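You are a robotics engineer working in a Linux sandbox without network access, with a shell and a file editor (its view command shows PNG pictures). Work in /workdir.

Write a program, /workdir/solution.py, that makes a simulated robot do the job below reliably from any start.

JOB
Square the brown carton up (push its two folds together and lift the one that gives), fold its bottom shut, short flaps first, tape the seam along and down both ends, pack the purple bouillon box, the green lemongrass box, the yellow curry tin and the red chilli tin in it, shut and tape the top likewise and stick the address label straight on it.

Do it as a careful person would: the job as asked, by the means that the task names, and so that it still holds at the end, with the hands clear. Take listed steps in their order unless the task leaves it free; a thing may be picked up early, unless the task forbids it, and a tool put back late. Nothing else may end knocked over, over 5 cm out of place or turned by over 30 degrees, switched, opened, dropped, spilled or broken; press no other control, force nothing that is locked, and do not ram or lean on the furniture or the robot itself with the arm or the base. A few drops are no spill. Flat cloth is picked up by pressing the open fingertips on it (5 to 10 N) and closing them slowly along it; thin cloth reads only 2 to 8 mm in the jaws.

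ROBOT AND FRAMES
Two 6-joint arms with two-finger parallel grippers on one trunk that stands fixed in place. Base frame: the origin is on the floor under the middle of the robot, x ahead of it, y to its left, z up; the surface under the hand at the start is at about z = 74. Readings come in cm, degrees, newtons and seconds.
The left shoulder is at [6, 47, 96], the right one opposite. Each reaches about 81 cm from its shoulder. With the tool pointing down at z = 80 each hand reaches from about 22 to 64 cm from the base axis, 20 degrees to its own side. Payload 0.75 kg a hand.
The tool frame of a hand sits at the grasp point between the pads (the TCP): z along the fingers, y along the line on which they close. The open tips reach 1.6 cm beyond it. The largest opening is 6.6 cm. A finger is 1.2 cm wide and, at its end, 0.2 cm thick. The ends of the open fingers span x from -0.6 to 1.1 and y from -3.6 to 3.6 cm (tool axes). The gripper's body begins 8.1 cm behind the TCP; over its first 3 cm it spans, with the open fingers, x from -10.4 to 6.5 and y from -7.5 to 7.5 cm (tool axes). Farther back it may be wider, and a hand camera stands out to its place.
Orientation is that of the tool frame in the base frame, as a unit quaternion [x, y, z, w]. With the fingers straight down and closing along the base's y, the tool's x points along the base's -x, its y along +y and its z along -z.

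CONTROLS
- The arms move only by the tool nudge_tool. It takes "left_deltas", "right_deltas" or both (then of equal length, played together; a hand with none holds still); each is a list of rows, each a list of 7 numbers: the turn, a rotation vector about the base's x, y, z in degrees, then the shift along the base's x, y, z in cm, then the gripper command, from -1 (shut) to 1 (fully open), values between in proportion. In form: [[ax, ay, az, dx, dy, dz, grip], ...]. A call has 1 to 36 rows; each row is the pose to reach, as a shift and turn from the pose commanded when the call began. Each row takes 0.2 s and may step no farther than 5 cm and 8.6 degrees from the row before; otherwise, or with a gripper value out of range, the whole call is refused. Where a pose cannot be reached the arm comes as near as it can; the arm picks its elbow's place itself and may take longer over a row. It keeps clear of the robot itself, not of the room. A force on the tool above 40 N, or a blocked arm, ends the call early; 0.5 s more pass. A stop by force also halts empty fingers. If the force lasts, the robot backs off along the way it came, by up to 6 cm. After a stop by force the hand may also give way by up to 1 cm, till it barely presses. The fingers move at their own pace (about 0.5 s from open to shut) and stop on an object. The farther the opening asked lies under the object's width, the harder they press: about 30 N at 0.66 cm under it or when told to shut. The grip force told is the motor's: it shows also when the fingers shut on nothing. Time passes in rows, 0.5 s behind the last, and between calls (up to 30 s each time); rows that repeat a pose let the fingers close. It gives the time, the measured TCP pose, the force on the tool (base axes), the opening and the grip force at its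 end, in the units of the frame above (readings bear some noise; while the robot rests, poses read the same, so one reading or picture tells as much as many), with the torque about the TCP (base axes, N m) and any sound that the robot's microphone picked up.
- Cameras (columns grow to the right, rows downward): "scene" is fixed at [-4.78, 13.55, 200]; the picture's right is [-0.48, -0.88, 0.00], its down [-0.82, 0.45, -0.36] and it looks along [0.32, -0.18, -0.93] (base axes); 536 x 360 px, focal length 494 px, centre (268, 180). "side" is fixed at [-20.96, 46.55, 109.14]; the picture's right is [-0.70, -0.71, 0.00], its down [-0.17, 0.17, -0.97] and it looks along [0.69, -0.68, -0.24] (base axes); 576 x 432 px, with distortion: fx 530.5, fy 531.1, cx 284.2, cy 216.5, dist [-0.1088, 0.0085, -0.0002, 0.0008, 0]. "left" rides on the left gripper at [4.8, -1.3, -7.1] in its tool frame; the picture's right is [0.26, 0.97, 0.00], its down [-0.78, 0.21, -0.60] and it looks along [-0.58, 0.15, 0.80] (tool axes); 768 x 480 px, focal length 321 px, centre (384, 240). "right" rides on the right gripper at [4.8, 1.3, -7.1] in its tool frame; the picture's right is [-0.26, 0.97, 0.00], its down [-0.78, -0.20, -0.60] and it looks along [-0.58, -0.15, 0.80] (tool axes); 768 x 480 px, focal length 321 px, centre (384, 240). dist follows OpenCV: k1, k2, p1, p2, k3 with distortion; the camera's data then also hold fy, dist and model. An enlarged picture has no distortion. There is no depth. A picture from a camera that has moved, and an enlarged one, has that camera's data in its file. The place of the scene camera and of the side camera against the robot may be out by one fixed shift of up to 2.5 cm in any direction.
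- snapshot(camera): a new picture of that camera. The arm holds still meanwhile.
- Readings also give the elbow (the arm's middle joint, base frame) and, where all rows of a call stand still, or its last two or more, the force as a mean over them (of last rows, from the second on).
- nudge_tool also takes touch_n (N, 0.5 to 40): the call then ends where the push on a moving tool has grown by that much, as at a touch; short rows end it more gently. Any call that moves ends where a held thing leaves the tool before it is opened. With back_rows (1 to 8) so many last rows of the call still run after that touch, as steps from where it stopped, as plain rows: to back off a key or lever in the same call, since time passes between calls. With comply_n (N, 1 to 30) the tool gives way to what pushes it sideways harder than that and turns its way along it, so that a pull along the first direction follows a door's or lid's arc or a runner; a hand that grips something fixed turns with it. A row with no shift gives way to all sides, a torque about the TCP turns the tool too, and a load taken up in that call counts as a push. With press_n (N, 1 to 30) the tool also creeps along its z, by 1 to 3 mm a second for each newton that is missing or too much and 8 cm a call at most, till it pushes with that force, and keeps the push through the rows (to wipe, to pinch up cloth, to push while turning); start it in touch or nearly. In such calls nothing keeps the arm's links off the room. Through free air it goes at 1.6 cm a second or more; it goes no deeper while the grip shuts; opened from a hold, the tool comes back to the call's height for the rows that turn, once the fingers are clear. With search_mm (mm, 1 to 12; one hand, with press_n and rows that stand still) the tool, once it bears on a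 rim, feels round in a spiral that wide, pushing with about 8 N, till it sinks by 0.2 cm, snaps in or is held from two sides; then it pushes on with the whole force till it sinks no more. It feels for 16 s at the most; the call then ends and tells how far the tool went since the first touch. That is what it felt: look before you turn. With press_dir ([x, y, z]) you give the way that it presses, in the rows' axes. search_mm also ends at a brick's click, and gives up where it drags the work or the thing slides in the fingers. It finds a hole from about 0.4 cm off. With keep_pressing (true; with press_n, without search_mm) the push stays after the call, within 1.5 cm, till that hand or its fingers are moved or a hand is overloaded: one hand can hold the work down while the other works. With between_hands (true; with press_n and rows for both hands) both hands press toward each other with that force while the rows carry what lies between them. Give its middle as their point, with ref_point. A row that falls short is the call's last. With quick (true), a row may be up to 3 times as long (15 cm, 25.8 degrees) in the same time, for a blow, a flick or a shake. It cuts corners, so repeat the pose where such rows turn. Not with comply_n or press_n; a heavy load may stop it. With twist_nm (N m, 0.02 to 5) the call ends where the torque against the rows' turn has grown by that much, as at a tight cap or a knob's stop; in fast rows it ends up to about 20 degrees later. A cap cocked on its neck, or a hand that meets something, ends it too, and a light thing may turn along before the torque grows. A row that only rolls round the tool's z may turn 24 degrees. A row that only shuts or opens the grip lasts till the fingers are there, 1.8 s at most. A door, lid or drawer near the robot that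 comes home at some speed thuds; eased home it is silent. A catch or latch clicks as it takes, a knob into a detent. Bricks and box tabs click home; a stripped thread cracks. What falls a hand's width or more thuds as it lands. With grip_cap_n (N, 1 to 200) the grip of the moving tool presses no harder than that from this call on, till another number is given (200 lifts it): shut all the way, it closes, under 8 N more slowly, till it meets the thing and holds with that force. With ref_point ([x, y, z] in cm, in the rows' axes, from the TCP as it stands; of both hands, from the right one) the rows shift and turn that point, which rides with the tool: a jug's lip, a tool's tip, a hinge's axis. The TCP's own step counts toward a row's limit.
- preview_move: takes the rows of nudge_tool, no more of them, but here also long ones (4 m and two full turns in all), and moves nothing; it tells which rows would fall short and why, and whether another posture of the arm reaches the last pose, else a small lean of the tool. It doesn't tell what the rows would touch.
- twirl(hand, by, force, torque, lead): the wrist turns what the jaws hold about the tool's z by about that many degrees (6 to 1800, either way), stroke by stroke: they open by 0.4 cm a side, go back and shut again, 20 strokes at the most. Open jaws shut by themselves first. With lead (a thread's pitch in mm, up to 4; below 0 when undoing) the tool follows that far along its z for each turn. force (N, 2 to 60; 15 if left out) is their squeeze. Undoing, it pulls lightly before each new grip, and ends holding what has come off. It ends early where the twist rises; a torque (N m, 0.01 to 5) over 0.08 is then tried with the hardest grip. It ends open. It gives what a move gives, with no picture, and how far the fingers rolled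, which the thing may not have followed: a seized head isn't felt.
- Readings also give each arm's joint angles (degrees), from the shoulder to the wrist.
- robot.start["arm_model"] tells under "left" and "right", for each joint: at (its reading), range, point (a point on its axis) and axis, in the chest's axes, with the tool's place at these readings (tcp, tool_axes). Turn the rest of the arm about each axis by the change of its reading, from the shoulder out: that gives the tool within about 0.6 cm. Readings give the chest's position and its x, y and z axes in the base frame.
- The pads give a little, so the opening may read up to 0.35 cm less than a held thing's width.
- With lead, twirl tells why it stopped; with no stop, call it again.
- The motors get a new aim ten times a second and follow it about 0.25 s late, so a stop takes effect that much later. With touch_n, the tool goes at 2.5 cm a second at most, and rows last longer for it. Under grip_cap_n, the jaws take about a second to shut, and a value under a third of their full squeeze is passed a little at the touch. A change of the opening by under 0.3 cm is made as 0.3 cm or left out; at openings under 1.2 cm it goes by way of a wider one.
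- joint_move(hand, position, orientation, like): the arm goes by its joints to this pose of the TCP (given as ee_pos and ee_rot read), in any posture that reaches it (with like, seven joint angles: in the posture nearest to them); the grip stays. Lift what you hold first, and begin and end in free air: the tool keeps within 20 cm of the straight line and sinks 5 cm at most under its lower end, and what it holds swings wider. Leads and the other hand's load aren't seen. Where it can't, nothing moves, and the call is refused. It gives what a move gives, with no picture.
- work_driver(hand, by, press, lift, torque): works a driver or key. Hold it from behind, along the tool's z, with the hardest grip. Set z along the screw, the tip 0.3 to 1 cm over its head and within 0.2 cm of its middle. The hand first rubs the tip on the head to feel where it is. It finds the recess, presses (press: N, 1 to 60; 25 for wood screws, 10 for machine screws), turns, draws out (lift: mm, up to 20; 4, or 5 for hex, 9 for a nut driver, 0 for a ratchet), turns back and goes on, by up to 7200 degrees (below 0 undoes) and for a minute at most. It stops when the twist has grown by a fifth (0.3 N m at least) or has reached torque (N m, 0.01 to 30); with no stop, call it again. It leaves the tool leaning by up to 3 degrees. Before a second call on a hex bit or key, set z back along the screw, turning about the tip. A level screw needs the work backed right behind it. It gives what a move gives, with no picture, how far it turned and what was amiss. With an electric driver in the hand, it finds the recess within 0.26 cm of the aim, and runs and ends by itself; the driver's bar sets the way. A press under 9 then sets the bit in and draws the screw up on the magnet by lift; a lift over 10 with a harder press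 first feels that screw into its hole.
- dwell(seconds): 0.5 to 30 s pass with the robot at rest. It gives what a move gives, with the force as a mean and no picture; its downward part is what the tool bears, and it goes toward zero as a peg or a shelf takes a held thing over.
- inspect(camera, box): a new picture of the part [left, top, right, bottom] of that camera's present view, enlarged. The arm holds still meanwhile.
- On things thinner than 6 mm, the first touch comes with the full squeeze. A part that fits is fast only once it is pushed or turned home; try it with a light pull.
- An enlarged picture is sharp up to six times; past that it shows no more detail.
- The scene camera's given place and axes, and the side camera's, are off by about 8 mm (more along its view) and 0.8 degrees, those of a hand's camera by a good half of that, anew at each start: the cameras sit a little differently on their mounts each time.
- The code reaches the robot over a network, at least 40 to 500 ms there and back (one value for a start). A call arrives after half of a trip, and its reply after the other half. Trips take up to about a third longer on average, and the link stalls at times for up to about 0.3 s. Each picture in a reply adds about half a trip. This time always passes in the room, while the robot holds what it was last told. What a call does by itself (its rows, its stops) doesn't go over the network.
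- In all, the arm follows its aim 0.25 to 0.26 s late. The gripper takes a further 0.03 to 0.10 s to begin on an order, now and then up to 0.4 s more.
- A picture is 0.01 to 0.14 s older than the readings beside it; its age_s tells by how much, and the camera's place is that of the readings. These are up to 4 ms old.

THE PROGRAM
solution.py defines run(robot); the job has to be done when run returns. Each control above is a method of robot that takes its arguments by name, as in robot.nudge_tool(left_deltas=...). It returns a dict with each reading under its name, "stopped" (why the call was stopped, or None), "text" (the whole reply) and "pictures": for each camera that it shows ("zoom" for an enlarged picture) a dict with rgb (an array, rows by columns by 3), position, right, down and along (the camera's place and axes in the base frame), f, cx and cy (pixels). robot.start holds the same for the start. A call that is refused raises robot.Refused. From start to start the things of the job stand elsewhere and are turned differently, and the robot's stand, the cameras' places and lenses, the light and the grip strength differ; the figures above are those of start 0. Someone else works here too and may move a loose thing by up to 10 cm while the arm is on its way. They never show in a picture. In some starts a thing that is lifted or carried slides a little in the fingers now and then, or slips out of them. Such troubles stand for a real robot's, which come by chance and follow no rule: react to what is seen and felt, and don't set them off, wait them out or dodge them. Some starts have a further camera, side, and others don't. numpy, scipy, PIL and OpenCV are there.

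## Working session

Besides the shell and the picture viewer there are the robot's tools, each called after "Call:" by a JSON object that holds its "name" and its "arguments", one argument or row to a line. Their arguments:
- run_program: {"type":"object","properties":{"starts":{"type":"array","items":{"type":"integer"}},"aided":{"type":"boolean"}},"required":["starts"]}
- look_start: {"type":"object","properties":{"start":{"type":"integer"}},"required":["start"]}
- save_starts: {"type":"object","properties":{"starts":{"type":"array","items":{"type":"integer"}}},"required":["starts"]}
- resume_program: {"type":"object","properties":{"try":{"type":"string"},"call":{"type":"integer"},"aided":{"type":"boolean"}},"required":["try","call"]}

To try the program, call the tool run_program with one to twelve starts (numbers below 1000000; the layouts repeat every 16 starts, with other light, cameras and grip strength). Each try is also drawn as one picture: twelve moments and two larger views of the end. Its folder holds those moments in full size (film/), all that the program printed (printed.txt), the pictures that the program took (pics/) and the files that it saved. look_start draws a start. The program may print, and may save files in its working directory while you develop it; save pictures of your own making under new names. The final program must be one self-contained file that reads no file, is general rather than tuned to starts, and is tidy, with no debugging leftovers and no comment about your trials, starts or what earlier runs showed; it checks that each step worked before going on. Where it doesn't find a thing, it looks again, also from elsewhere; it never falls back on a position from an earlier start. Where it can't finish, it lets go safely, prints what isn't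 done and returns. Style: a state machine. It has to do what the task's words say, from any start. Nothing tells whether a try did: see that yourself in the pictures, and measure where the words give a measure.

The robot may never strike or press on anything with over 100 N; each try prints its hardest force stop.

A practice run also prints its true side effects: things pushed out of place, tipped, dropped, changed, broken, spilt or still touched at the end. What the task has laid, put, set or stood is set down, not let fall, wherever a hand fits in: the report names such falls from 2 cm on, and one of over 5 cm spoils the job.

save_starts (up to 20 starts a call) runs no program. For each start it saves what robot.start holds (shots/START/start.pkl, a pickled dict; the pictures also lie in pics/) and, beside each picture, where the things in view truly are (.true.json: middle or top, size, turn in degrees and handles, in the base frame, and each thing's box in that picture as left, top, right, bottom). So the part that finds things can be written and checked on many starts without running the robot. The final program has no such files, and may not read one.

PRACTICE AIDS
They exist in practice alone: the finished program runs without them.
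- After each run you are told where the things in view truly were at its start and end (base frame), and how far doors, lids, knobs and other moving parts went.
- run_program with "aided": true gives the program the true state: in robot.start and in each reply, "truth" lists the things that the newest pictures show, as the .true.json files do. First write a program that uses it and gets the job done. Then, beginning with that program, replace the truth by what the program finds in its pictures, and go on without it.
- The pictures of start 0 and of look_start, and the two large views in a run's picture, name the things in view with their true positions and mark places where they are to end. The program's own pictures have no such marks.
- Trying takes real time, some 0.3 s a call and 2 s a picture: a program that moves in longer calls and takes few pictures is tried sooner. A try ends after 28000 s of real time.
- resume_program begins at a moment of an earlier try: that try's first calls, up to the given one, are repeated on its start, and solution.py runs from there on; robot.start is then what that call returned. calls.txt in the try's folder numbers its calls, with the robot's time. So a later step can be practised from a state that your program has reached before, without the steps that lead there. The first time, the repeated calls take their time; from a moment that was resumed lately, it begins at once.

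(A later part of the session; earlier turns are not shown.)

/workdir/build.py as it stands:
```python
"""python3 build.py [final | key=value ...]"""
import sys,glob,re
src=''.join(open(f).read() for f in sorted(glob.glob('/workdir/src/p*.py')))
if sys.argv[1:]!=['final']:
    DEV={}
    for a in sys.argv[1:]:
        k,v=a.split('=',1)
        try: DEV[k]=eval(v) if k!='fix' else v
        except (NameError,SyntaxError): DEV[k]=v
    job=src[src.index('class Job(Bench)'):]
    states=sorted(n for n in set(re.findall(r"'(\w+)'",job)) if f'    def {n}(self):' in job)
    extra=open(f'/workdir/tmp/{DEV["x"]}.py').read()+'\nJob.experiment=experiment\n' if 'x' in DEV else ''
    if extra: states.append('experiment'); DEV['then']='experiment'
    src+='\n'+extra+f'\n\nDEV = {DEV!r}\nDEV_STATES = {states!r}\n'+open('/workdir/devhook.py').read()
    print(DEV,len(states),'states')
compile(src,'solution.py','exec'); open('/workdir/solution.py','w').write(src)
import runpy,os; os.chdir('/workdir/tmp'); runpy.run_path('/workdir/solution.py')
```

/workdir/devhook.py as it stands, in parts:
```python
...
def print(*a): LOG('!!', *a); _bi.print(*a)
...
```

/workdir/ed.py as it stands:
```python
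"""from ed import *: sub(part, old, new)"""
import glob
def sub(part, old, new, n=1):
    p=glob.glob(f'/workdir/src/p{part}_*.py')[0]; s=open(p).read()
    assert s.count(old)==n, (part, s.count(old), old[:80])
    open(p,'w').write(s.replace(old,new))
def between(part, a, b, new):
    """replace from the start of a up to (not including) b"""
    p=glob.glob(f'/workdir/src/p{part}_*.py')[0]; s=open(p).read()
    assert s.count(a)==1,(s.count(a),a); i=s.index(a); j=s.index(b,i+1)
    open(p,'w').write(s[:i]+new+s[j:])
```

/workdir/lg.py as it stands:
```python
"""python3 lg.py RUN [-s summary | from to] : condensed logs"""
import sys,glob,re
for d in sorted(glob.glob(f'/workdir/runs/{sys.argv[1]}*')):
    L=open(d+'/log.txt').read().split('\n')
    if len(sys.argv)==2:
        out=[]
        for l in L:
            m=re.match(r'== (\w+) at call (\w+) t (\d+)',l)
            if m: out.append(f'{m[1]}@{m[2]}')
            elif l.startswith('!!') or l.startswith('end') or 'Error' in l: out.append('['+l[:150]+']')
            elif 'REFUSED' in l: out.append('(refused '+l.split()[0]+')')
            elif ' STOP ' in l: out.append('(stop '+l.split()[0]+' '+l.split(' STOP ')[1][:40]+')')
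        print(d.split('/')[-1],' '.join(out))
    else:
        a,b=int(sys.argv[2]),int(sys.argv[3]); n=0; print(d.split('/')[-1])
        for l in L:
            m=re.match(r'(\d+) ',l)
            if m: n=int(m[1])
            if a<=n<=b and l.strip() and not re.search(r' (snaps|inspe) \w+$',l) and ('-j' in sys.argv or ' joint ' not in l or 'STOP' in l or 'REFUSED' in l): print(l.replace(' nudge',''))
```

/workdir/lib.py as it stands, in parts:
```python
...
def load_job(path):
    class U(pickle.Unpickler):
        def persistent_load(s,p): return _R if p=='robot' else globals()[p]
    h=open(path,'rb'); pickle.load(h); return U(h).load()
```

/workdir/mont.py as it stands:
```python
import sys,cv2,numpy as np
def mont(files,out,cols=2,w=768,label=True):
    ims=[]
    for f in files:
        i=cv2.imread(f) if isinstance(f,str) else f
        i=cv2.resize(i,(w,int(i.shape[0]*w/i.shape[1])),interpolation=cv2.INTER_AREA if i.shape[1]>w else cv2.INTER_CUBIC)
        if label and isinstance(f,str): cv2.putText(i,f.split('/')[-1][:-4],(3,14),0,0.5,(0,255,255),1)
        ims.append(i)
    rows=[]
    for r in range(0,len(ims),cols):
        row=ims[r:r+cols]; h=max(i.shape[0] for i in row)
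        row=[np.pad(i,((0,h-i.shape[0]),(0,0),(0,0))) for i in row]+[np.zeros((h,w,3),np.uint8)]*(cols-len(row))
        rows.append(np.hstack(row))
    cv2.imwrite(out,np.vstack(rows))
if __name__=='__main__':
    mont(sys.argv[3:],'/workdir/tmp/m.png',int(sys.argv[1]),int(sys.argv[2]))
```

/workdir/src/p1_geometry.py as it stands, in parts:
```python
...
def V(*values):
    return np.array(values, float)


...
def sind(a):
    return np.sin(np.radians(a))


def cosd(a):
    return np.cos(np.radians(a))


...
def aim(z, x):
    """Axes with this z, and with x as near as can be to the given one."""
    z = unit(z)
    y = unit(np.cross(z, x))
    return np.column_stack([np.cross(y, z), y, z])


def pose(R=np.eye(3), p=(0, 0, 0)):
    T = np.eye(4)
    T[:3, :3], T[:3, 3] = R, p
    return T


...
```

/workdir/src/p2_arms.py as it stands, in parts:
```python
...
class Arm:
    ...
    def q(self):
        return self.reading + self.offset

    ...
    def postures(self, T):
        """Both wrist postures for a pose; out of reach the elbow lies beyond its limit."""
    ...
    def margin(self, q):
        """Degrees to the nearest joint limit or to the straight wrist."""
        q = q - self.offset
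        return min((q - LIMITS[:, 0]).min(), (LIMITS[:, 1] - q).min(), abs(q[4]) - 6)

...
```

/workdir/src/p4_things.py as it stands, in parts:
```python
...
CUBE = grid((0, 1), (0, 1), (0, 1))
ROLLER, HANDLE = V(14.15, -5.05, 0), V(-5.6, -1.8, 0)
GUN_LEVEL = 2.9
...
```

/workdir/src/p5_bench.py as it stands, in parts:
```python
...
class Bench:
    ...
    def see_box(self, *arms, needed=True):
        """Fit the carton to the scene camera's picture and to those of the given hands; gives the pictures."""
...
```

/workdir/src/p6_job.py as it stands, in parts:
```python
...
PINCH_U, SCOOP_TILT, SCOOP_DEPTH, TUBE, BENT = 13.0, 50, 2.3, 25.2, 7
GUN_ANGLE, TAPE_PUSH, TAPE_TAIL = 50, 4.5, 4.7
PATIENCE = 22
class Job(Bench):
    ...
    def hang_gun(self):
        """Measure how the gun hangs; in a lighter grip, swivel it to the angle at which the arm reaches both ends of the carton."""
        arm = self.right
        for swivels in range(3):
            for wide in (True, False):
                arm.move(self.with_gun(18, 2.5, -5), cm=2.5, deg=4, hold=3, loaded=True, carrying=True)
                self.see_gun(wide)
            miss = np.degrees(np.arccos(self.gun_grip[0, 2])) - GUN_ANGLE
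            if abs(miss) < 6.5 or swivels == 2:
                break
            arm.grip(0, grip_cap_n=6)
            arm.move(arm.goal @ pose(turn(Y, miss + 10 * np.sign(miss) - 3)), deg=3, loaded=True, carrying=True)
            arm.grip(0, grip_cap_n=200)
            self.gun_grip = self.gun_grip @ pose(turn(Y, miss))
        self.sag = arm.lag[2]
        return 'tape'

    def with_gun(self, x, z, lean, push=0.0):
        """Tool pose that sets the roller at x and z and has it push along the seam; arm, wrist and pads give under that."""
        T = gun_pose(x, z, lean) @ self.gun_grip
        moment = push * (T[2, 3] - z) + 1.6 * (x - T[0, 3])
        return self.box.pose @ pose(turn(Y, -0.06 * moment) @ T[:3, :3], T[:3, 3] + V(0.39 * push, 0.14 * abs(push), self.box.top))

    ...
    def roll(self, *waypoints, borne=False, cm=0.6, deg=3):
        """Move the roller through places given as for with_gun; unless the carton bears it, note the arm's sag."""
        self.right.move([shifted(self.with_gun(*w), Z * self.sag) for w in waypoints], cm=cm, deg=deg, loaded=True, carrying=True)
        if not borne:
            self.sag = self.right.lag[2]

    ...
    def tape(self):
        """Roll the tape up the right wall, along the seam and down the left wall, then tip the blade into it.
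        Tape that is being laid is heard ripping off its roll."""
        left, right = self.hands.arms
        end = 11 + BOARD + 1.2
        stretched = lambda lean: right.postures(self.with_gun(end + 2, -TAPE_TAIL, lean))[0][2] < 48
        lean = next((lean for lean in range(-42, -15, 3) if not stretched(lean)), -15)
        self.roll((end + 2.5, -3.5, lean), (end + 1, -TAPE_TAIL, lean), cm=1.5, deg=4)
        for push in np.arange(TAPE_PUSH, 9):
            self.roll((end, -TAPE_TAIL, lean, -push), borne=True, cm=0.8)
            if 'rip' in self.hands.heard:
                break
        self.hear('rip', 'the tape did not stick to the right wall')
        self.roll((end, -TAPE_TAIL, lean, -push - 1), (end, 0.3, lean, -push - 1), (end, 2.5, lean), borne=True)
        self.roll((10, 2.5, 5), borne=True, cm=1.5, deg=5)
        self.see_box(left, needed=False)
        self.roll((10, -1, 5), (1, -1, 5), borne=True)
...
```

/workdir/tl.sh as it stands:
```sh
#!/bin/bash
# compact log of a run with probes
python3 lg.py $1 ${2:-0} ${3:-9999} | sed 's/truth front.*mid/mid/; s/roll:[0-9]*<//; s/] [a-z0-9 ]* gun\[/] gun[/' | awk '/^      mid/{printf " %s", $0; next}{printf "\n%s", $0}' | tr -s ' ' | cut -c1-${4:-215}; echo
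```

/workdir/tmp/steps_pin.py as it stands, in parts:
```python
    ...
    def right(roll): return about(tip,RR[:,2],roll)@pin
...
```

Call:
{"name": "resume_program", "arguments": {
  "try": "100_start33",
  "call": 264,
  "aided": true
}}

```text
start 33: the program ran to its end; ended at 412 s after 11 calls; force stops 1, the hardest at 40 N; side effects: kit gun is still touched; picture: runs/102_start33/film.png
truly, at the start (base frame, cm): brown carton middle [32.6, -17.5, 74.2], turned -98.0 degrees; purple bouillon box middle [30.4, 2.6, 75.6], turned 13.0 degrees; brown carton inside top [28.1, -16.8, 81.8], turned -98.0 degrees; green lemongrass box middle [33.7, 12.2, 75.7], turned -3.0 degrees; yellow curry tin middle [43.0, 2.7, 75.9], turned -91.0 degrees; red chilli tin middle [45.0, 14.2, 75.8], turned 139.0 degrees; address label middle [57.8, 9.5, 81.5], turned -85.0 degrees; brown carton back wall middle [30.5, -32.3, 75.1], turned to 178.0 degrees (shut 90.0, open 0.0); brown carton left wall middle [33.0, -14.0, 74.8], turned to 2.0 degrees (shut 90.0, open 0.0); brown carton front top flap middle [41.4, -18.7, 74.2], turned to 0.0 degrees (shut 90.0, open 0.0); brown carton back top flap middle [39.3, -33.5, 75.1], turned to 0.0 degrees (shut 90.0, open 0.0); brown carton left top flap middle [41.4, -15.1, 74.8], turned to 0.0 degrees (shut 90.0, open 0.0); brown carton right wall middle [30.0, -35.8, 74.4], turned to 2.0 degrees (shut 90.0, open 0.0); brown carton right top flap middle [38.5, -36.9, 74.4], turned to -0.0 degrees (shut 90.0, open 0.0); brown carton front bottom flap middle [23.7, -16.2, 74.2], turned to 0.0 degrees (shut 90.0, open 0.0); brown carton back bottom flap middle [21.7, -31.1, 75.1], turned to 0.0 degrees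 (shut 90.0, open 0.0)
truly, at the end (base frame, cm): brown carton middle [37.0, -20.5, 86.6], turned -39.0 degrees; purple bouillon box middle [30.4, 2.6, 75.6], turned 13.0 degrees; brown carton inside top [41.9, -14.6, 91.1], turned -39.0 degrees; green lemongrass box middle [33.7, 12.2, 75.7], turned -3.0 degrees; yellow curry tin middle [44.5, 4.4, 75.9], turned -91.0 degrees; red chilli tin middle [45.0, 14.2, 75.8], turned 139.0 degrees; address label middle [57.8, 9.5, 81.5], turned -85.0 degrees; brown carton left bottom flap middle [36.3, -10.2, 91.2], turned to 91.5 degrees (shut 90.0, open 0.0); brown carton front bottom flap middle [39.4, -17.6, 91.7], turned to 90.3 degrees (shut 90.0, open 0.0); brown carton back bottom flap middle [44.8, -12.0, 91.7], turned to 90.5 degrees (shut 90.0, open 0.0); brown carton left wall middle [33.5, -7.6, 86.6], turned to 87.7 degrees (shut 90.0, open 0.0); red tape gun middle [59.7, -29.6, 100.6], turned 149.0 degrees; brown carton right bottom flap middle [47.9, -19.3, 90.9], turned to 95.6 degrees (shut 90.0, open 0.0); brown carton left top flap middle [33.5, -7.6, 78.2], turned to -0.0 degrees (shut 90.0, open 0.0); brown carton right wall middle [50.7, -21.9, 86.6], turned to 87.7 degrees (shut 90.0, open 0.0); brown carton front top flap middle [37.1, -20.4, 77.8], turned to 2.1 degrees (shut 90.0, open 0.0)
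truly, parts that move: brown carton back wall turns from 90 (shut) to 0 (open) degrees: 178 at the start, 92.3 to 178 on the way, 92.3 at the end; brown carton left wall turns from 90 (shut) to 0 (open) degrees: 2 at the start, 2 to 87.7 on the way, 87.7 at the end; brown carton front top flap turns from 90 (shut) to 0 (open) degrees: 0 at the start, 0 to 3.6 on the way, 2.1 at the end; brown carton back top flap turns from 90 (shut) to 0 (open) degrees: 0 at the start, 0 to 0 on the way, 0 at the end; brown carton left top flap turns from 90 (shut) to 0 (open) degrees: 0 at the start, 0 to 0 on the way, -0 at the end; brown carton right wall turns from 90 (shut) to 0 (open) degrees: 2 at the start, 2 to 87.7 on the way, 87.7 at the end; brown carton right top flap turns from 90 (shut) to 0 (open) degrees: -0 at the start, -0 to -0 on the way, -0 at the end; brown carton front bottom flap turns from 90 (shut) to 0 (open) degrees: 0 at the start, 0 to 90.3 on the way, 90.3 at the end
tape stopped in row 5 (right hand): the force on the tool passed its limit at 40 N (the readings are from after the stop); the commanded pose is now the measured one
```

```bash
cd /workdir && ./tl.sh 102_start33 0 999 260 | grep -v inspe; python3 mont.py 4 450 runs/102_start33/*probe.jpg runs/102_start33/*trouble*
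```

```text
102_start33
resumed /workdir/runs/100_start33/job_398.7_tape.pkl [0. 0. 0.]
== tape at call 264 t 0 cpu 0
265 402s tape:1705 R12 tip[63.6 -31.2 100.7] lag[-0.1 0.3 1.7] a2 F[20 0 -4] w2.17 M[-12 -10 20] mid[ 42.1 -15. 86.6] gun[25.9 0.3 3.2]
267 404s tape:1707 R5 tip[62.5 -30.7 101.9] lag[-0.7 2 1.5] a3 F[19 -3 -3] w2.22 M[-21 -74 22] | heard: rip mid[ 42.1 -14.9 86.6] gun[24.9 0.1 4.2]
269 408s tape:1711 R17 tip[63 -30.6 109.7] lag[-0.2 0.3 0.9] a1 F[6 0 -0] w2.20 M[-4 -0 19] | heard: rip mid[ 42.1 -14.9 86.6] gun[25.3 0.5 12. ]
271 410s tape:1712 R13 tip[61 -28.7 106.2] lag[-10.4 8.4 9.8] a33 F[-10 -0 -8] w2.19 M[7 -29 -12] | heard: snap STOP stopped in row 5 (right hand): the force on the tool passed its limit at 40 N (the readings are from after the stop); the commanded pose is now
 tape:1712 roll:1690 move:327 move:442 play:423
 truth front[ 37. -20.5 86.6] yaw -39.0 tilt 90 b90 f90 l92 r96 sq88
!! tape stopped in row 5 (right hand): the force on the tool passed its limit at 40 N (the readings are from after the stop); the commanded pose is now the measured one
stopped
end t 410 cpu 1
```

View /workdir/tmp/m.png

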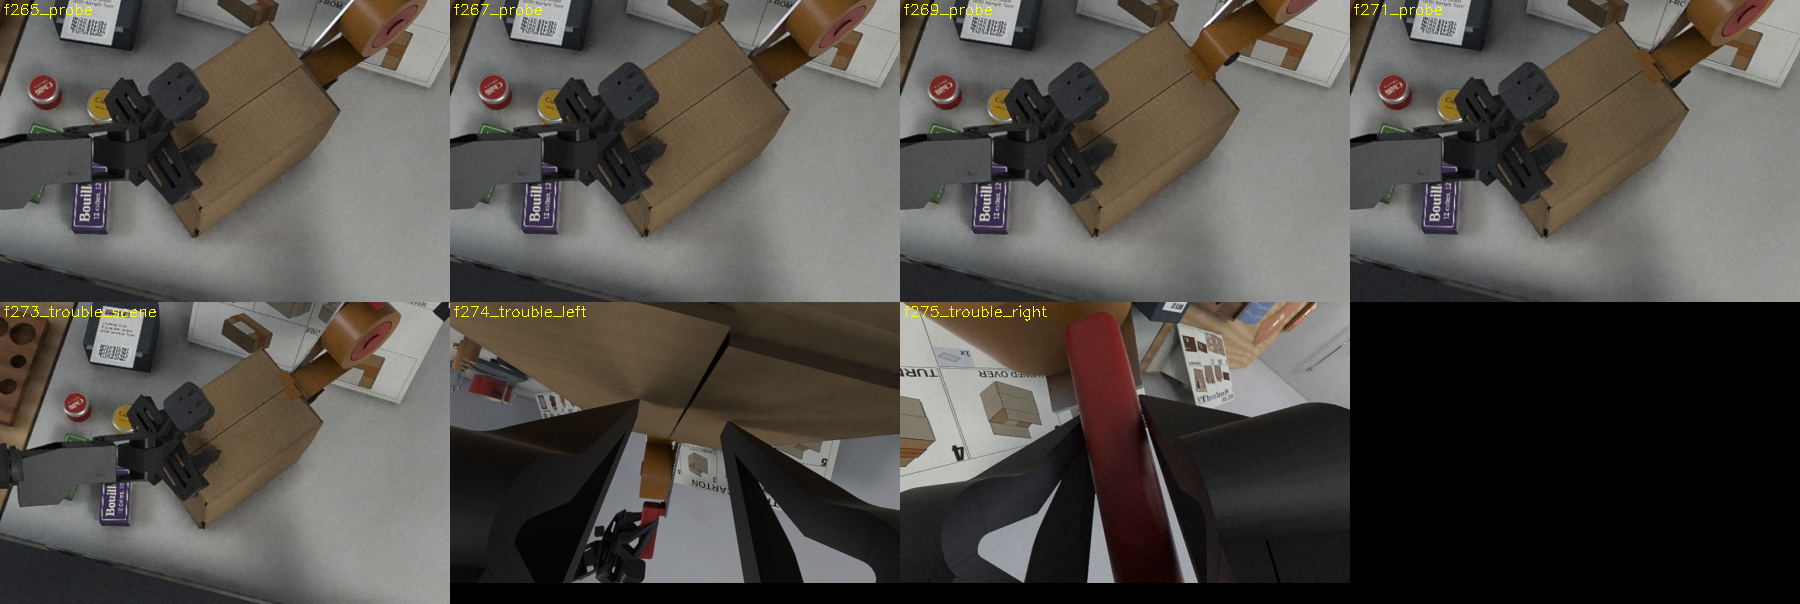

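```bash
cd /workdir && cat lib.py | head -40; python3 - <<'EOF'
from lib import *
import glob
job=load_job(glob.glob('runs/100_start33/job_398.7_tape.pkl')[0])
for st in ((41.5,-15,-39),(41,-14.5,-46),(43,-15,-36),(40,-13,-52)):
    job.box.state[:3]=st
    print(st,[(l,int(job.right.postures(job.with_gun(13.5,-4.7,l))[0][2]),int(job.right.postures(job.with_gun(12.5,2.5,l))[0][2])) for l in (-42,-36,-30,-24,-18,-12,-5)], job.right.postures(job.with_gun(18,2.5,-5))[0][2])
EOF
```

```text
"""exec the parts into one namespace: from lib import *"""
import glob,os,sys,pickle,json,time
for _f in sorted(glob.glob('/workdir/src/p*.py')): exec(compile(open(_f).read(),_f,'exec'),globals())
np.set_printoptions(precision=2,suppress=True,linewidth=170)
def load_pic(path):
    p=json.load(open(path.replace('.png','.json'))); p={k:(np.array(v,float) if isinstance(v,list) else v) for k,v in p.items()}
    p['rgb']=cv2.imread(path)[...,::-1].copy(); return p
def drawn(view,solids,colour=None):
    im=np.ascontiguousarray(view.rgb[...,::-1]); S=view.local(np.array(solids))
    for uv,W in view.outlines(S).values(): cv2.polylines(im,[np.round(uv*8).astype(np.int32)],True,(255,200,0),1,cv2.LINE_AA,3)
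    r=colour and view.rim(S)
    if r:
        st=np.maximum(r[4],.9); f,g,h=find_edges(view.tint(colour),view.hidden(colour),r[2],r[3]*st[:,None],5); hit=g&(np.abs(f*st/r[4])<2.5)
        for p,a,b in zip(r[2],hit,h):
            if a or not b: cv2.circle(im,tuple(np.round(p).astype(int).tolist()),2,(0,255,0) if a else (0,0,255),-1)
    return im
class _R:
    start={}; Refused=KeyError
def load_job(path):
    class U(pickle.Unpickler):
        def persistent_load(s,p): return _R if p=='robot' else globals()[p]
    h=open(path,'rb'); pickle.load(h); return U(h).load()
(41.5, -15, -39) [(-42, 43, 31), (-36, 51, 39), (-30, 59, 46), (-24, 65, 53), (-18, 71, 59), (-12, 77, 65), (-5, 83, 71)] 59.64940934009782
(41, -14.5, -46) [(-42, 67, 59), (-36, 71, 62), (-30, 75, 65), (-24, 79, 69), (-18, 83, 72), (-12, 87, 75), (-5, 91, 79)] 71.78959716229438
(43, -15, -36) [(-42, 14, 14), (-36, 29, 14), (-30, 42, 19), (-24, 52, 36), (-18, 60, 46), (-12, 68, 54), (-5, 75, 62)] 47.338360446526806
(40, -13, -52) [(-42, 83, 76), (-36, 86, 78), (-30, 89, 79), (-24, 91, 81), (-18, 94, 82), (-12, 96, 84), (-5, 98, 86)] 81.37116446601742
```

```bash
cd /workdir && python3 - <<'EOF'
from ed import *
between(6,"        stretched = lambda lean","        self.roll((end + 2.5, -3.5, lean)",
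"""        lean = next((lean for lean in range(-36, -12, 3) if right.postures(self.with_gun(end, 0.3, lean))[0][2] > 54), -12)
""")
between(6,"        self.roll((end, -TAPE_TAIL, lean, -push - 1)","        self.see_box(left, needed=False)\n        self.roll((10, -1, 5)",
"""        self.roll((end, -TAPE_TAIL, lean, -push - 1), (end, 0.3, lean, -push - 1), (end, 2.5, lean + 6), (11.3, 2.5, -10), (10, 2.2, 5), borne=True)
""")
EOF
python3 build.py src=100_start33 call=264 state=tape stop=turn_over troubles=0 "probe=('tape',)"
```

```text
{'src': '100_start33', 'call': 264, 'state': 'tape', 'stop': 'turn_over', 'troubles': 0, 'probe': ('tape',)} 19 states
```

Call:
{"name": "resume_program", "arguments": {
  "try": "100_start33",
  "call": 264,
  "aided": true
}}

```text
start 33: the program ran to its end; ended at 503 s after 59 calls; force stops 0; side effects: none; picture: runs/103_start33/film.png
truly, at the start (base frame, cm): brown carton middle [32.6, -17.5, 74.2], turned -98.0 degrees; purple bouillon box middle [30.4, 2.6, 75.6], turned 13.0 degrees; brown carton inside top [28.1, -16.8, 81.8], turned -98.0 degrees; green lemongrass box middle [33.7, 12.2, 75.7], turned -3.0 degrees; yellow curry tin middle [43.0, 2.7, 75.9], turned -91.0 degrees; red chilli tin middle [45.0, 14.2, 75.8], turned 139.0 degrees; address label middle [57.8, 9.5, 81.5], turned -85.0 degrees; brown carton back wall middle [30.5, -32.3, 75.1], turned to 178.0 degrees (shut 90.0, open 0.0); brown carton left wall middle [33.0, -14.0, 74.8], turned to 2.0 degrees (shut 90.0, open 0.0); brown carton front top flap middle [41.4, -18.7, 74.2], turned to 0.0 degrees (shut 90.0, open 0.0); brown carton back top flap middle [39.3, -33.5, 75.1], turned to 0.0 degrees (shut 90.0, open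 0.0); brown carton left top flap middle [41.4, -15.1, 74.8], turned to 0.0 degrees (shut 90.0, open 0.0); brown carton right wall middle [30.0, -35.8, 74.4], turned to 2.0 degrees (shut 90.0, open 0.0); brown carton right top flap middle [38.5, -36.9, 74.4], turned to -0.0 degrees (shut 90.0, open 0.0); brown carton front bottom flap middle [23.7, -16.2, 74.2], turned to 0.0 degrees (shut 90.0, open 0.0); brown carton back bottom flap middle [21.7, -31.1, 75.1], turned to 0.0 degrees (shut 90.0, open 0.0)
truly, at the end (base frame, cm): brown carton middle [37.3, -20.7, 86.6], turned -39.0 degrees; purple bouillon box middle [30.4, 2.6, 75.6], turned 13.0 degrees; brown carton inside top [42.2, -14.7, 91.1], turned -39.0 degrees; green lemongrass box middle [33.7, 12.2, 75.7], turned -3.0 degrees; yellow curry tin middle [44.5, 4.4, 75.9], turned -91.0 degrees; red chilli tin middle [45.0, 14.2, 75.8], turned 139.0 degrees; address label middle [57.8, 9.5, 81.5], turned -85.0 degrees; wooden leg middle [36.1, -68.2, 78.0], turned -90.0 degrees; wooden leg middle [36.1, -73.8, 78.0], turned -90.0 degrees; wooden leg middle [36.1, -79.4, 78.0], turned -90.0 degrees; thumb nut middle [29.1, -66.3, 74.6], turned -90.0 degrees; thumb nut middle [29.1, -71.9, 74.6], turned -90.0 degrees; wooden leg middle [36.1, -85.0, 78.0], turned -90.0 degrees; green dip pot middle [26.2, 52.2, 75.8], turned -90.0 degrees; steel drip dish middle [49.6, -68.5, 75.0], turned -90.0 degrees; red tape gun middle [47.8, -54.3, 76.9], turned -2.0 degrees
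truly, parts that move: brown carton back wall turns from 90 (shut) to 0 (open) degrees: 178 at the start, 92.3 to 178 on the way, 92.4 at the end; brown carton left wall turns from 90 (shut) to 0 (open) degrees: 2 at the start, 2 to 87.7 on the way, 87.6 at the end; brown carton front top flap turns from 90 (shut) to 0 (open) degrees: 0 at the start, 0 to 3.6 on the way, 1.3 at the end; brown carton back top flap turns from 90 (shut) to 0 (open) degrees: 0 at the start, -0.7 to 0.9 on the way, 0.9 at the end; brown carton left top flap turns from 90 (shut) to 0 (open) degrees: 0 at the start, 0 to 0 on the way, -0 at the end; brown carton right wall turns from 90 (shut) to 0 (open) degrees: 2 at the start, 2 to 87.7 on the way, 87.6 at the end; brown carton right top flap turns from 90 (shut) to 0 (open) degrees: -0 at the start, -0 to 0.2 on the way, 0.2 at the end; brown carton front bottom flap turns from 90 (shut) to 0 (open) degrees: 0 at the start, 0 to 90.4 on the way, 90.3 at the end
check_tape the tape does not cover the seam and both ends
```

```bash
cd /workdir && ./tl.sh 103_start33 0 999 200 | grep -v 'inspe\|fit' | head -24; grep cover runs/103_start33/log.txt; python3 mont.py 3 500 runs/103_start33/*cov.jpg
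```

```text
103_start33
resumed /workdir/runs/100_start33/job_398.7_tape.pkl [0. 0. 0.]
== tape at call 264 t 0 cpu 0
265 401s tape:1704 R10 tip[62.4 -30.2 102.2] lag[-0 0.3 1.5] a2 F[18 1 -3] w2.17 M[-13 -5 19] mid[ 42.1 -15. 86.6] gun[24.9 0.2 4.7]
267 404s tape:1706 R5 tip[61.4 -29.7 103.2] lag[-0.7 2 1.3] a3 F[18 -2 -2] w2.22 M[-27 -78 20] | heard: rip mid[ 42.1 -14.9 86.6] gun[23.9 0.1 5.5]
269 412s tape:1710 R36 tip[52.3 -21.8 114.4] lag[-0 0.1 0.9] a2 F[11 4 0] w2.19 M[-13 22 10] mid[ 42.1 -14.9 86.6] gun[14.9 0.5 17. ]
271 414s tape:1710 R4 tip[51.1 -20.6 114.5] lag[-0.1 0 0.9] a2 F[10 4 0] w2.19 M[-10 28 6] mid[ 42.1 -14.9 86.6] gun[13.5 0.6 17.2]
275 420s tape:1712 R22 tip[44.2 -15.2 113 ] lag[-0 0.5 -0.7] a1 F[6 3 6] w2.17 M[-31 11 6] | heard: snap, rip, rip, rip
 truth front[ 37. -20.6 86.6] yaw -40.0 tilt 90 b90 f90 l92 r96 sq88 gun[ 4.9 0.3 15.7]
277 424s tape:1717 L13 tip[38.4 -4.3 99.7] lag[-0 -0.1 -0 ] a0 F[5 -10 -0] w6.59
 truth front[ 37. -20.6 86.6] yaw -40.0 tilt 90 b90 f90 l92 r96 sq88 gun[ 4.9 0.3 15.7]
280 430s tape:1720 L12 tip[42.4 -6.7 89 ] lag[0.2 0.7 -2.8] a3 F[-2 5 18] w6.59 mid[ 42.1 -15.1 86.6] gun[ 4.7 0.2 15.7]
284 437s tape:1722 R27 tip[34.8 -7.4 114.4] lag[-0.1 0.1 0.7] a1 F[-4 -6 -9] w2.17 M[24 11 2] | heard: rip, rip, rip mid[ 42.2 -15.1 86.6] gun[-7.4 0.4 17.2]
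286 441s tape:1723 R14 tip[20.5 4.5 104.5] lag[0.1 0.1 0.8] a2 F[0 1 -2] w2.17 M[-9 44 4] mid[ 42.2 -15.2 86.6] gun[-22.9 0.3 11.2]
288 444s tape:1724 R9 tip[20.4 4.6 103.7] lag[0.2 -0 0.7] a2 F[2 -9 -4] w2.20 M[14 40 21] | heard: rip mid[ 42.3 -15.2 86.6] gun[-23.1 0.3 10.2]
290 445s tape:1725 R3 tip[20.4 4.4 102.2] lag[0.2 0.2 0.9] a2 F[0 1 -1] w2.20 M[-13 31 -24] mid[ 42.3 -15.2 86.6] gun[-23. 0.1 8.7]
292 448s tape:1726 R10 tip[21.8 3.6 100.4] lag[1.3 -0.4 0.5] a3 F[-4 4 -1] w2.22 M[-9 65 -26] | heard: rip mid[ 42.4 -15.2 86.6] gun[-21.4 0.5 7. ]
294 452s tape:1728 R11 tip[25.5 0.7 103.8] lag[0.8 -0.3 0.7] a2 F[-3 12 -4] w2.22 M[6 41 -14] | heard: snap mid[ 42.4 -15.2 86.6] gun[-17.4 0.7 8.7]
296 454s tape:1732 R8 tip[22.5 2.8 110.5] lag[0.1 0.1 0.8] a2 F[1 -9 -7] w2.22 M[0 48 15] mid[ 42.4 -15.2 86.6] gun[-21. 0.2 15.2]
298 457s tape:1733 L6 tip[46.2 -1.9 96 ] lag[-0.3 -0.1 0.5] a0 F[3 -2 -4] w6.59 mid[ 42.4 -14.9 86.6] gun[-21.1 0.3 15.2]
== return_gun at call 298 t 457 cpu 1
302 469s lay_gun:1746<return_gun:1757 R36 tip[46.7 -48.8 114.2] lag[-0.1 0.1 0.3] a0 F[13 -1 4] w2.17
303 475s lay_gun:1746<return_gun:1757 R26 tip[45 -56 98.2] lag[0.3 0.1 0.2] a1 F[1 -1 -1] w2.17
    coverage 1.0
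    coverage 1.0
    coverage 0.0
!! check_tape the tape does not cover the seam and both ends
```

View /workdir/tmp/m.png

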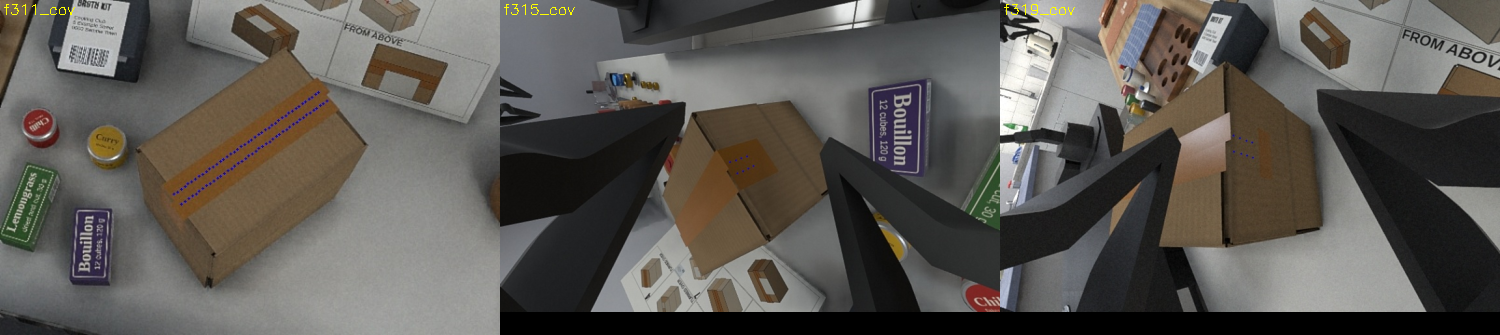

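```bash
cd /workdir && python3 - <<'EOF'
from lib import *
import glob
for f in sorted(glob.glob('runs/100_*/job_*_tape.pkl')+glob.glob('runs/099_*/job_*_tape.pkl'), key=lambda f:(f.split('/')[1], float(f.split('_')[-2] if 'check' not in f else 0))):
    if 'check' in f: continue
    job=load_job(f); G=job.gun_grip
    print(f[5:], 'alpha %.0f'%np.degrees(np.arccos(G[0,2])), 'tcp in gun',G[:3,3], 'box',job.box.state[:3])
job=load_job('runs/100_start33/job_398.7_tape.pkl')
end=12.55
for yaw in (-36,-40,-46,-52):
  for alpha in (30,36,42,50):
    job.box.state[:3]=(41.5,-15,yaw)
    job.gun_grip=pose(aim(V(cosd(alpha),0,-sind(alpha)),X),HANDLE-Z*0.4)
    out=[]
    for w in ((18,2.5,-5),(end,-4.7,-20),(end,0.3,-20),(10,0,5),(1,0,5),(-10.2,1.8,8),(-end-.5,1.8,58),(-end,-4.7,58),(-end,-4.7,16)):
        qs=job.right.postures(job.with_gun(*w)); q=min(qs,key=lambda q:abs(q[4]-job.right.q[4])); out.append(f'{job.right.margin(q):.0f}/{q[2]:.0f}/{q[4]:.0f}')
    print(yaw,alpha,' '.join(out))
EOF
```

```text
099_start34/job_344.5_tape.pkl alpha 44 tcp in gun [-6.4  -2.65 -0.65] box [ 40.36 -16.2  -39.69]
100_start33/job_398.7_tape.pkl alpha 48 tcp in gun [-6.49 -2.52 -0.68] box [ 41.48 -15.12 -39.57]
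100_start33/job_544.4_tape.pkl alpha 47 tcp in gun [-6.67 -2.59 -0.6 ] box [ 41.76 -15.19 -39.14]
100_start33/job_691.0_tape.pkl alpha 48 tcp in gun [-6.59 -2.58 -0.7 ] box [ 41.92 -15.26 -38.92]
100_start33/job_838.0_tape.pkl alpha 47 tcp in gun [-6.52 -2.58 -0.67] box [ 42.1  -15.27 -38.49]
100_start33/job_984.6_tape.pkl alpha 47 tcp in gun [-6.59 -2.61 -0.75] box [ 42.29 -15.37 -38.28]
100_start33/job_1132.7_tape.pkl alpha 47 tcp in gun [-6.53 -2.58 -0.6 ] box [ 42.47 -15.52 -38.24]
100_start33/job_1282.7_tape.pkl alpha 48 tcp in gun [-6.47 -2.56 -0.75] box [ 42.65 -15.71 -38.21]
100_start40/job_297.6_tape.pkl alpha 46 tcp in gun [-6.81 -2.54 -0.26] box [ 41.48 -15.42 -39.06]
100_start40/job_452.2_tape.pkl alpha 48 tcp in gun [-6.79 -2.59 -0.26] box [ 41.67 -15.32 -38.81]
100_start41/job_326.4_tape.pkl alpha 46 tcp in gun [-6.19 -2.58 -0.44] box [ 40.98 -15.85 -37.94]
100_start41/job_931.2_tape.pkl alpha 48 tcp in gun [-5.95 -2.58 -0.23] box [ 42.3  -15.05 -42.78]
100_start42/job_418.2_tape.pkl alpha 47 tcp in gun [-6.62 -2.84 -0.48] box [ 41.79 -14.02 -42.  ]
100_start42/job_634.2_tape.pkl alpha 47 tcp in gun [-7.01 -2.9  -0.59] box [ 42.04 -14.1  -41.75]
100_start44/job_367.0_tape.pkl alpha 44 tcp in gun [-6.52 -2.6  -0.74] box [ 39.79 -15.36 -41.53]
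100_start46/job_440.2_tape.pkl alpha 44 tcp in gun [-6.53 -1.75 -1.36] box [ 40.61 -15.83 -44.06]
100_start47/job_305.8_tape.pkl alpha 47 tcp in gun [-6.76 -2.64 -0.31] box [ 40.27 -15.25 -38.37]
-36 30 -10/14/102 13/37/92 -10/14/105 42/66/72 52/76/68 52/76/71 34/67/94 38/76/89 55/88/62
-36 36 4/28/92 26/50/83 9/33/93 50/74/64 51/83/59 54/83/62 40/75/88 42/83/83 46/94/54
-36 42 20/44/80 35/59/76 23/47/83 48/80/56 43/89/50 45/90/53 46/82/82 45/89/77 38/100/46
-36 50 33/57/69 43/69/67 36/60/73 39/88/46 32/97/39 33/98/41 53/91/74 48/97/71 28/107/35
-40 30 -2/22/98 25/49/87 7/31/98 45/69/70 53/77/67 50/74/72 29/56/98 33/66/93 57/84/65
-40 36 17/42/85 35/59/78 22/46/87 52/76/62 51/84/58 55/81/63 36/65/91 37/74/86 49/91/57
-40 42 29/53/75 43/67/71 33/57/78 46/83/54 42/90/50 46/88/54 43/73/85 40/81/81 41/97/49
-40 50 40/64/65 47/76/63 44/68/69 36/91/44 30/98/38 34/96/42 48/83/77 44/90/74 31/104/39
-46 30 20/44/88 38/62/80 26/50/88 49/73/69 54/78/67 46/70/75 7/31/106 23/48/99 54/78/69
-46 36 31/55/78 46/70/72 36/60/80 52/80/60 50/85/58 53/77/66 23/47/98 28/59/92 54/85/61
-46 42 40/64/70 50/77/65 44/68/72 43/87/51 41/91/49 49/84/57 34/58/90 32/68/86 46/91/54
-46 50 50/74/59 49/86/57 54/78/63 32/94/40 29/99/37 38/93/45 40/70/82 37/78/78 37/99/45
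-52 30 32/56/82 49/73/74 39/63/82 53/77/67 54/78/68 41/65/78 -10/14/112 -10/14/110 47/71/74
-52 36 41/65/73 54/80/66 47/71/74 51/83/58 51/85/59 49/73/69 -10/14/107 13/37/100 54/78/66
-52 42 49/73/65 52/86/59 54/78/66 42/90/49 42/91/50 53/80/60 12/36/97 23/50/92 51/85/59
-52 50 47/82/54 44/94/51 49/87/57 30/98/38 30/99/37 42/89/50 30/54/87 29/64/83 42/93/50
```

```bash
cd /workdir && python3 - <<'EOF'
from ed import *
sub(6,"GUN_ANGLE, TAPE_PUSH, TAPE_TAIL = 50, 4.5, 4.7","GUN_ANGLE, TAPE_PUSH, TAPE_TAIL = 41, 4.5, 4.7")
sub(4,"V(-5.6, -1.8, 0)","V(-4.8, -1.8, 0)")
sub(6,"self.with_gun(18, 2.5, -5), cm=2.5","self.with_gun(17, 2.5, 3), cm=2.5")
sub(6,"range(-36, -12, 3) if right.postures(self.with_gun(end, 0.3, lean))[0][2] > 54), -12)","range(-21, -6, 3) if right.postures(self.with_gun(end, 0.3, lean))[0][2] > 52), -6)")
sub(6,"(end, -TAPE_TAIL, lean, -push - 1), (end, 0.3, lean, -push - 1), (end, 2.5, lean + 6), (11.3, 2.5, -10), (10, 2.2, 5), borne=True)","(end, -TAPE_TAIL, lean, -push - 2), (end, 0.3, lean, -push - 2), (end, 2.5, lean + 6), (10, 2.4, 5), borne=True)")
sub(6,"np.arange(TAPE_PUSH, 9)","np.arange(2.5, 9)")
EOF
python3 build.py src=100_start33 call=240 state=fetch_gun stop=turn_over troubles=0 "probe=('tape',)"
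```

```text
{'src': '100_start33', 'call': 240, 'state': 'fetch_gun', 'stop': 'turn_over', 'troubles': 0, 'probe': ('tape',)} 19 states
```

Call:
{"name": "resume_program", "arguments": {
  "try": "100_start33",
  "call": 240,
  "aided": true
}}

```text
start 33: the program ran to its end; ended at 492 s after 73 calls; force stops 0; side effects: none; picture: runs/104_start33/film.png
truly, at the start (base frame, cm): brown carton middle [32.6, -17.5, 74.2], turned -98.0 degrees; purple bouillon box middle [30.4, 2.6, 75.6], turned 13.0 degrees; brown carton inside top [28.1, -16.8, 81.8], turned -98.0 degrees; green lemongrass box middle [33.7, 12.2, 75.7], turned -3.0 degrees; yellow curry tin middle [43.0, 2.7, 75.9], turned -91.0 degrees; red chilli tin middle [45.0, 14.2, 75.8], turned 139.0 degrees; address label middle [57.8, 9.5, 81.5], turned -85.0 degrees; brown carton back wall middle [30.5, -32.3, 75.1], turned to 178.0 degrees (shut 90.0, open 0.0); brown carton left wall middle [33.0, -14.0, 74.8], turned to 2.0 degrees (shut 90.0, open 0.0); brown carton front top flap middle [41.4, -18.7, 74.2], turned to 0.0 degrees (shut 90.0, open 0.0); brown carton back top flap middle [39.3, -33.5, 75.1], turned to 0.0 degrees (shut 90.0, open 0.0); brown carton left top flap middle [41.4, -15.1, 74.8], turned to 0.0 degrees (shut 90.0, open 0.0); brown carton right wall middle [30.0, -35.8, 74.4], turned to 2.0 degrees (shut 90.0, open 0.0); brown carton right top flap middle [38.5, -36.9, 74.4], turned to -0.0 degrees (shut 90.0, open 0.0); brown carton front bottom flap middle [23.7, -16.2, 74.2], turned to 0.0 degrees (shut 90.0, open 0.0); brown carton back bottom flap middle [21.7, -31.1, 75.1], turned to 0.0 degrees (shut 90.0, open 0.0)
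truly, at the end (base frame, cm): brown carton middle [37.4, -20.7, 86.6], turned -39.0 degrees; purple bouillon box middle [30.4, 2.6, 75.6], turned 13.0 degrees; brown carton inside top [42.2, -14.8, 91.1], turned -39.0 degrees; green lemongrass box middle [33.7, 12.2, 75.7], turned -3.0 degrees; yellow curry tin middle [44.5, 4.4, 75.9], turned -91.0 degrees; red chilli tin middle [45.0, 14.2, 75.8], turned 139.0 degrees; address label middle [57.8, 9.5, 81.5], turned -85.0 degrees; wooden leg middle [36.1, -68.2, 78.0], turned -90.0 degrees; wooden leg middle [36.1, -73.8, 78.0], turned -90.0 degrees; wooden leg middle [36.1, -79.4, 78.0], turned -90.0 degrees; thumb nut middle [29.1, -66.3, 74.6], turned -90.0 degrees; thumb nut middle [29.1, -71.9, 74.6], turned -90.0 degrees; wooden leg middle [36.1, -85.0, 78.0], turned -90.0 degrees; thumb nut middle [29.1, -77.5, 74.6], turned -90.0 degrees; green dip pot middle [26.2, 52.2, 75.8], turned -90.0 degrees; steel drip dish middle [49.6, -68.5, 75.0], turned -90.0 degrees
truly, parts that move: brown carton back wall turns from 90 (shut) to 0 (open) degrees: 178 at the start, 45 to 178 on the way, 92.4 at the end; brown carton left wall turns from 90 (shut) to 0 (open) degrees: 2 at the start, 2 to 135 on the way, 87.6 at the end; brown carton front top flap turns from 90 (shut) to 0 (open) degrees: 0 at the start, 0 to 11.2 on the way, 1.2 at the end; brown carton back top flap turns from 90 (shut) to 0 (open) degrees: 0 at the start, -0.7 to 1.4 on the way, 1.1 at the end; brown carton left top flap turns from 90 (shut) to 0 (open) degrees: 0 at the start, 0 to 0 on the way, -0 at the end; brown carton right wall turns from 90 (shut) to 0 (open) degrees: 2 at the start, 2 to 135 on the way, 87.6 at the end; brown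 carton right top flap turns from 90 (shut) to 0 (open) degrees: -0 at the start, -0 to 0.2 on the way, 0.2 at the end; brown carton front bottom flap turns from 90 (shut) to 0 (open) degrees: 0 at the start, -1.5 to 90.4 on the way, 90.3 at the end
```

```bash
cd /workdir && ./tl.sh 104_start33 0 999 200 | grep -v 'inspe\|card' | head -40; grep cover runs/104_start33/log.txt; python3 mont.py 3 400 runs/104_start33/*cov.jpg
```

```text
104_start33
resumed /workdir/runs/100_start33/job_361.1_fetch_gun.pkl [ 0. 0. -0.]
== fetch_gun at call 240 t 0 cpu 1
 fit 242_001 red share 0.86 n 115 x[46.8 -54.3 -6.2] sd 0.05 | tin [45.0, 14.2, 75.8] 139.0 t0
243 363s fetch_gun:1639 R1 tip[32.3 -69.1 104.4] lag[0.1 -0 0 ] a0 F[2 -1 -2] w6.59
 fit 245_002 red share 0.94 n 81 x[46.9 -54.5 -6.1] sd 0.11 | tin [45.0, 14.2, 75.8] 139.0 t0 | gun [47.6, -54.4, 76.9] -6.0 t0
246 369s fetch_gun:1642 R7 tip[42.1 -55.9 75.4] lag[-0.2 0.1 -0 ] a0 F[2 1 3] w6.59
247 370s fetch_gun:1643 R2 tip[42 -55.9 75.3] lag[-0 0.1 0.1] a1 F[-1 -0 4] w2.20
248 378s fetch_gun:1649 R36 tip[47.2 -47.9 114.1] lag[-0.1 0.2 0.3] a1 F[-5 -0 -6] w2.17
249 383s fetch_gun:1649 R19 tip[56.6 -29.9 111.8] lag[-0.1 0 1.3] a2 F[11 1 -1] w2.17
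== hang_gun at call 249 t 383 cpu 1
250 385s hang_gun:1658 R7 tip[57.4 -26.3 111.6] lag[-0.1 0 0.8] a1 F[-10 -3 -9] w2.17
 fit 252_003 tape share 0.52 n 105 x[1.1 -0.5 0.5 -0.9 -2. 0.4] sd 0.14 roll [58.9 -29.9 103.3] roller [54.6 -26.1 92.8] | gun [58.4, -28.7, 107.1] -13.0 t91
253 387s hang_gun:1658 R4 tip[57.2 -25.7 112.6] lag[-0.1 0.1 0.8] a1 F[-10 -3 -9] w2.17
 fit 255_004 tape share 0.51 n 106 x[-0. -0.2 -0. -0.8 -0.3 0. ] sd 0.13 roll [58.7 -29.5 104.4] roller [54.3 -26. 93.8] | gun [58.2, -28.2, 108.2] -49.0 t89
== tape at call 253 t 387 cpu 2
256 391s tape:1704 R9 tip[59.5 -27.7 103.7] lag[-0 0.2 1.5] a2 F[16 1 -2] w2.17 M[-18 6 11] mid[ 42.1 -15. 86.6] gun[22.5 0.4 6.9]
258 392s tape:1706 R4 tip[58.8 -27.4 104.4] lag[-0.6 1.4 1.4] a2 F[16 0 -2] w2.19 M[-11 -61 -2] mid[ 42.1 -15. 86.6] gun[21.9 0.2 7.5]
260 394s tape:1706 R2 tip[58.7 -27.3 104.5] lag[-0.7 1.7 1.3] a2 F[7 -1 -4] w2.20 M[6 -89 -18] | heard: rip mid[ 42.1 -14.9 86.6] gun[21.8 0.2 7.5]
262 402s tape:1710 R33 tip[51.2 -20.7 113.7] lag[-0.1 0.1 1.1] a2 F[11 5 1] w2.17 M[-12 25 9] | heard: rip mid[ 42.2 -14.9 86.6] gun[13.6 0.5 17.2]
266 408s tape:1712 R22 tip[44.5 -15.2 112.1] lag[-0.2 0.5 -0.7] a1 F[6 4 7] w2.17 M[-35 10 6] | heard: rip, rip, rip mid[ 42.2 -14.8 86.6] gun[ 5. 0.4 15.7]
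268 412s tape:1717 L13 tip[38.4 -4.3 99.7] lag[-0 -0.1 0 ] a0 F[4 -10 -0] w6.59 mid[ 42.2 -14.8 86.6] gun[ 5. 0.4 15.7]
271 418s tape:1720 L12 tip[42.5 -6.8 88.9] lag[0.2 0.8 -2.7] a3 F[-3 5 18] w6.59 mid[ 42.1 -15.1 86.6] gun[ 4.9 0.3 15.7]
275 425s tape:1722 R27 tip[34.9 -7.3 113.5] lag[-0.1 0.1 0.7] a1 F[-4 -7 -9] w2.17 M[25 9 3] | heard: rip, rip, rip mid[ 42.1 -15.1 86.6] gun[-7.4 0.4 17.2]
277 429s tape:1723 R14 tip[21.2 4 104 ] lag[-0 0.1 0.9] a2 F[0 1 -2] w2.17 M[3 30 -20] mid[ 42.1 -15.1 86.6] gun[-22.8 0.3 11.2]
279 432s tape:1724 R9 tip[21 4.2 103.1] lag[0.1 -0 0.9] a1 F[2 -10 -5] w2.20 M[19 34 19] | heard: rip mid[ 42.3 -15.1 86.6] gun[-23.1 0.3 10.2]
281 433s tape:1725 R3 tip[21 4.1 101.8] lag[0.1 0 0.8] a1 F[0 1 -1] w2.19 M[-4 28 -22] mid[ 42.3 -15.1 86.6] gun[-23.1 0.3 8.9]
283 436s tape:1726 R10 tip[22.2 3.4 99.7] lag[1.5 -0.5 0.7] a2 F[-4 3 0] w2.20 M[-14 62 -34] | heard: rip mid[ 42.4 -15.1 86.6] gun[-21.6 0.6 6.8]
285 440s tape:1728 R11 tip[25.8 0.5 103.1] lag[0.9 -0.4 1 ] a2 F[-2 11 -4] w2.22 M[-0 44 -19] mid[ 42.4 -15.1 86.6] gun[-17.6 0.7 8.8]
287 442s tape:1728 R6 tip[27.5 -0.8 104.4] lag[1 -0.5 0.9] a2 F[-2 11 -3] w2.22 M[-0 45 -24] | heard: snap mid[ 42.4 -15.1 86.6] gun[-15.8 0.7 9.5]
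289 445s tape:1732 R9 tip[22.7 2.7 109.9] lag[0.3 -0.1 0.9] a2 F[1 -11 -8] w2.22 M[2 51 17] mid[ 42.4 -15.1 86.6] gun[-21.3 0.3 15.5]
291 447s tape:1733 L6 tip[46 -1.8 96.3] lag[-0 -0.1 0.1] a0 F[1 -1 -4] w6.59 mid[ 42.5 -14.9 86.6] gun[-21.3 0.3 15.5]
== return_gun at call 291 t 447 cpu 3
295 459s lay_gun:1746<return_gun:1757 R36 tip[46.9 -48.6 114.1] lag[-0.2 -0 0.4] a0 F[12 -1 3] w2.19
296 465s lay_gun:1746<return_gun:1757 R26 tip[45.8 -56.1 98.1] lag[0.2 0.2 0.3] a1 F[0 -0 -2] w2.19
297 470s lay_gun:1747<return_gun:1757 R21 tip[41.9 -56 75.5] lag[0.1 0.2 0.1] a0 F[-6 0 2] w2.19
298 471s lay_gun:1749<return_gun:1757 R2 tip[42.1 -56 75.6] lag[-0.2 0.2 0 ] a0 F[-4 1 2] w6.59
299 473s lay_gun:1750<return_gun:1757 R5 tip[42.1 -55.9 86.6] lag[-0.2 0.1 -0 ] a0 F[0 -1 -6] w6.59
 fit 302_007 red share 0.87 n 117 x[46.9 -54.2 -2.3] sd 0.05 | tin [45.0, 14.2, 75.8] 139.0 t0 | gun [47.6, -54.3, 76.9] -2.0 t0
    coverage 1.0
    coverage 1.0
    coverage 1.0
```

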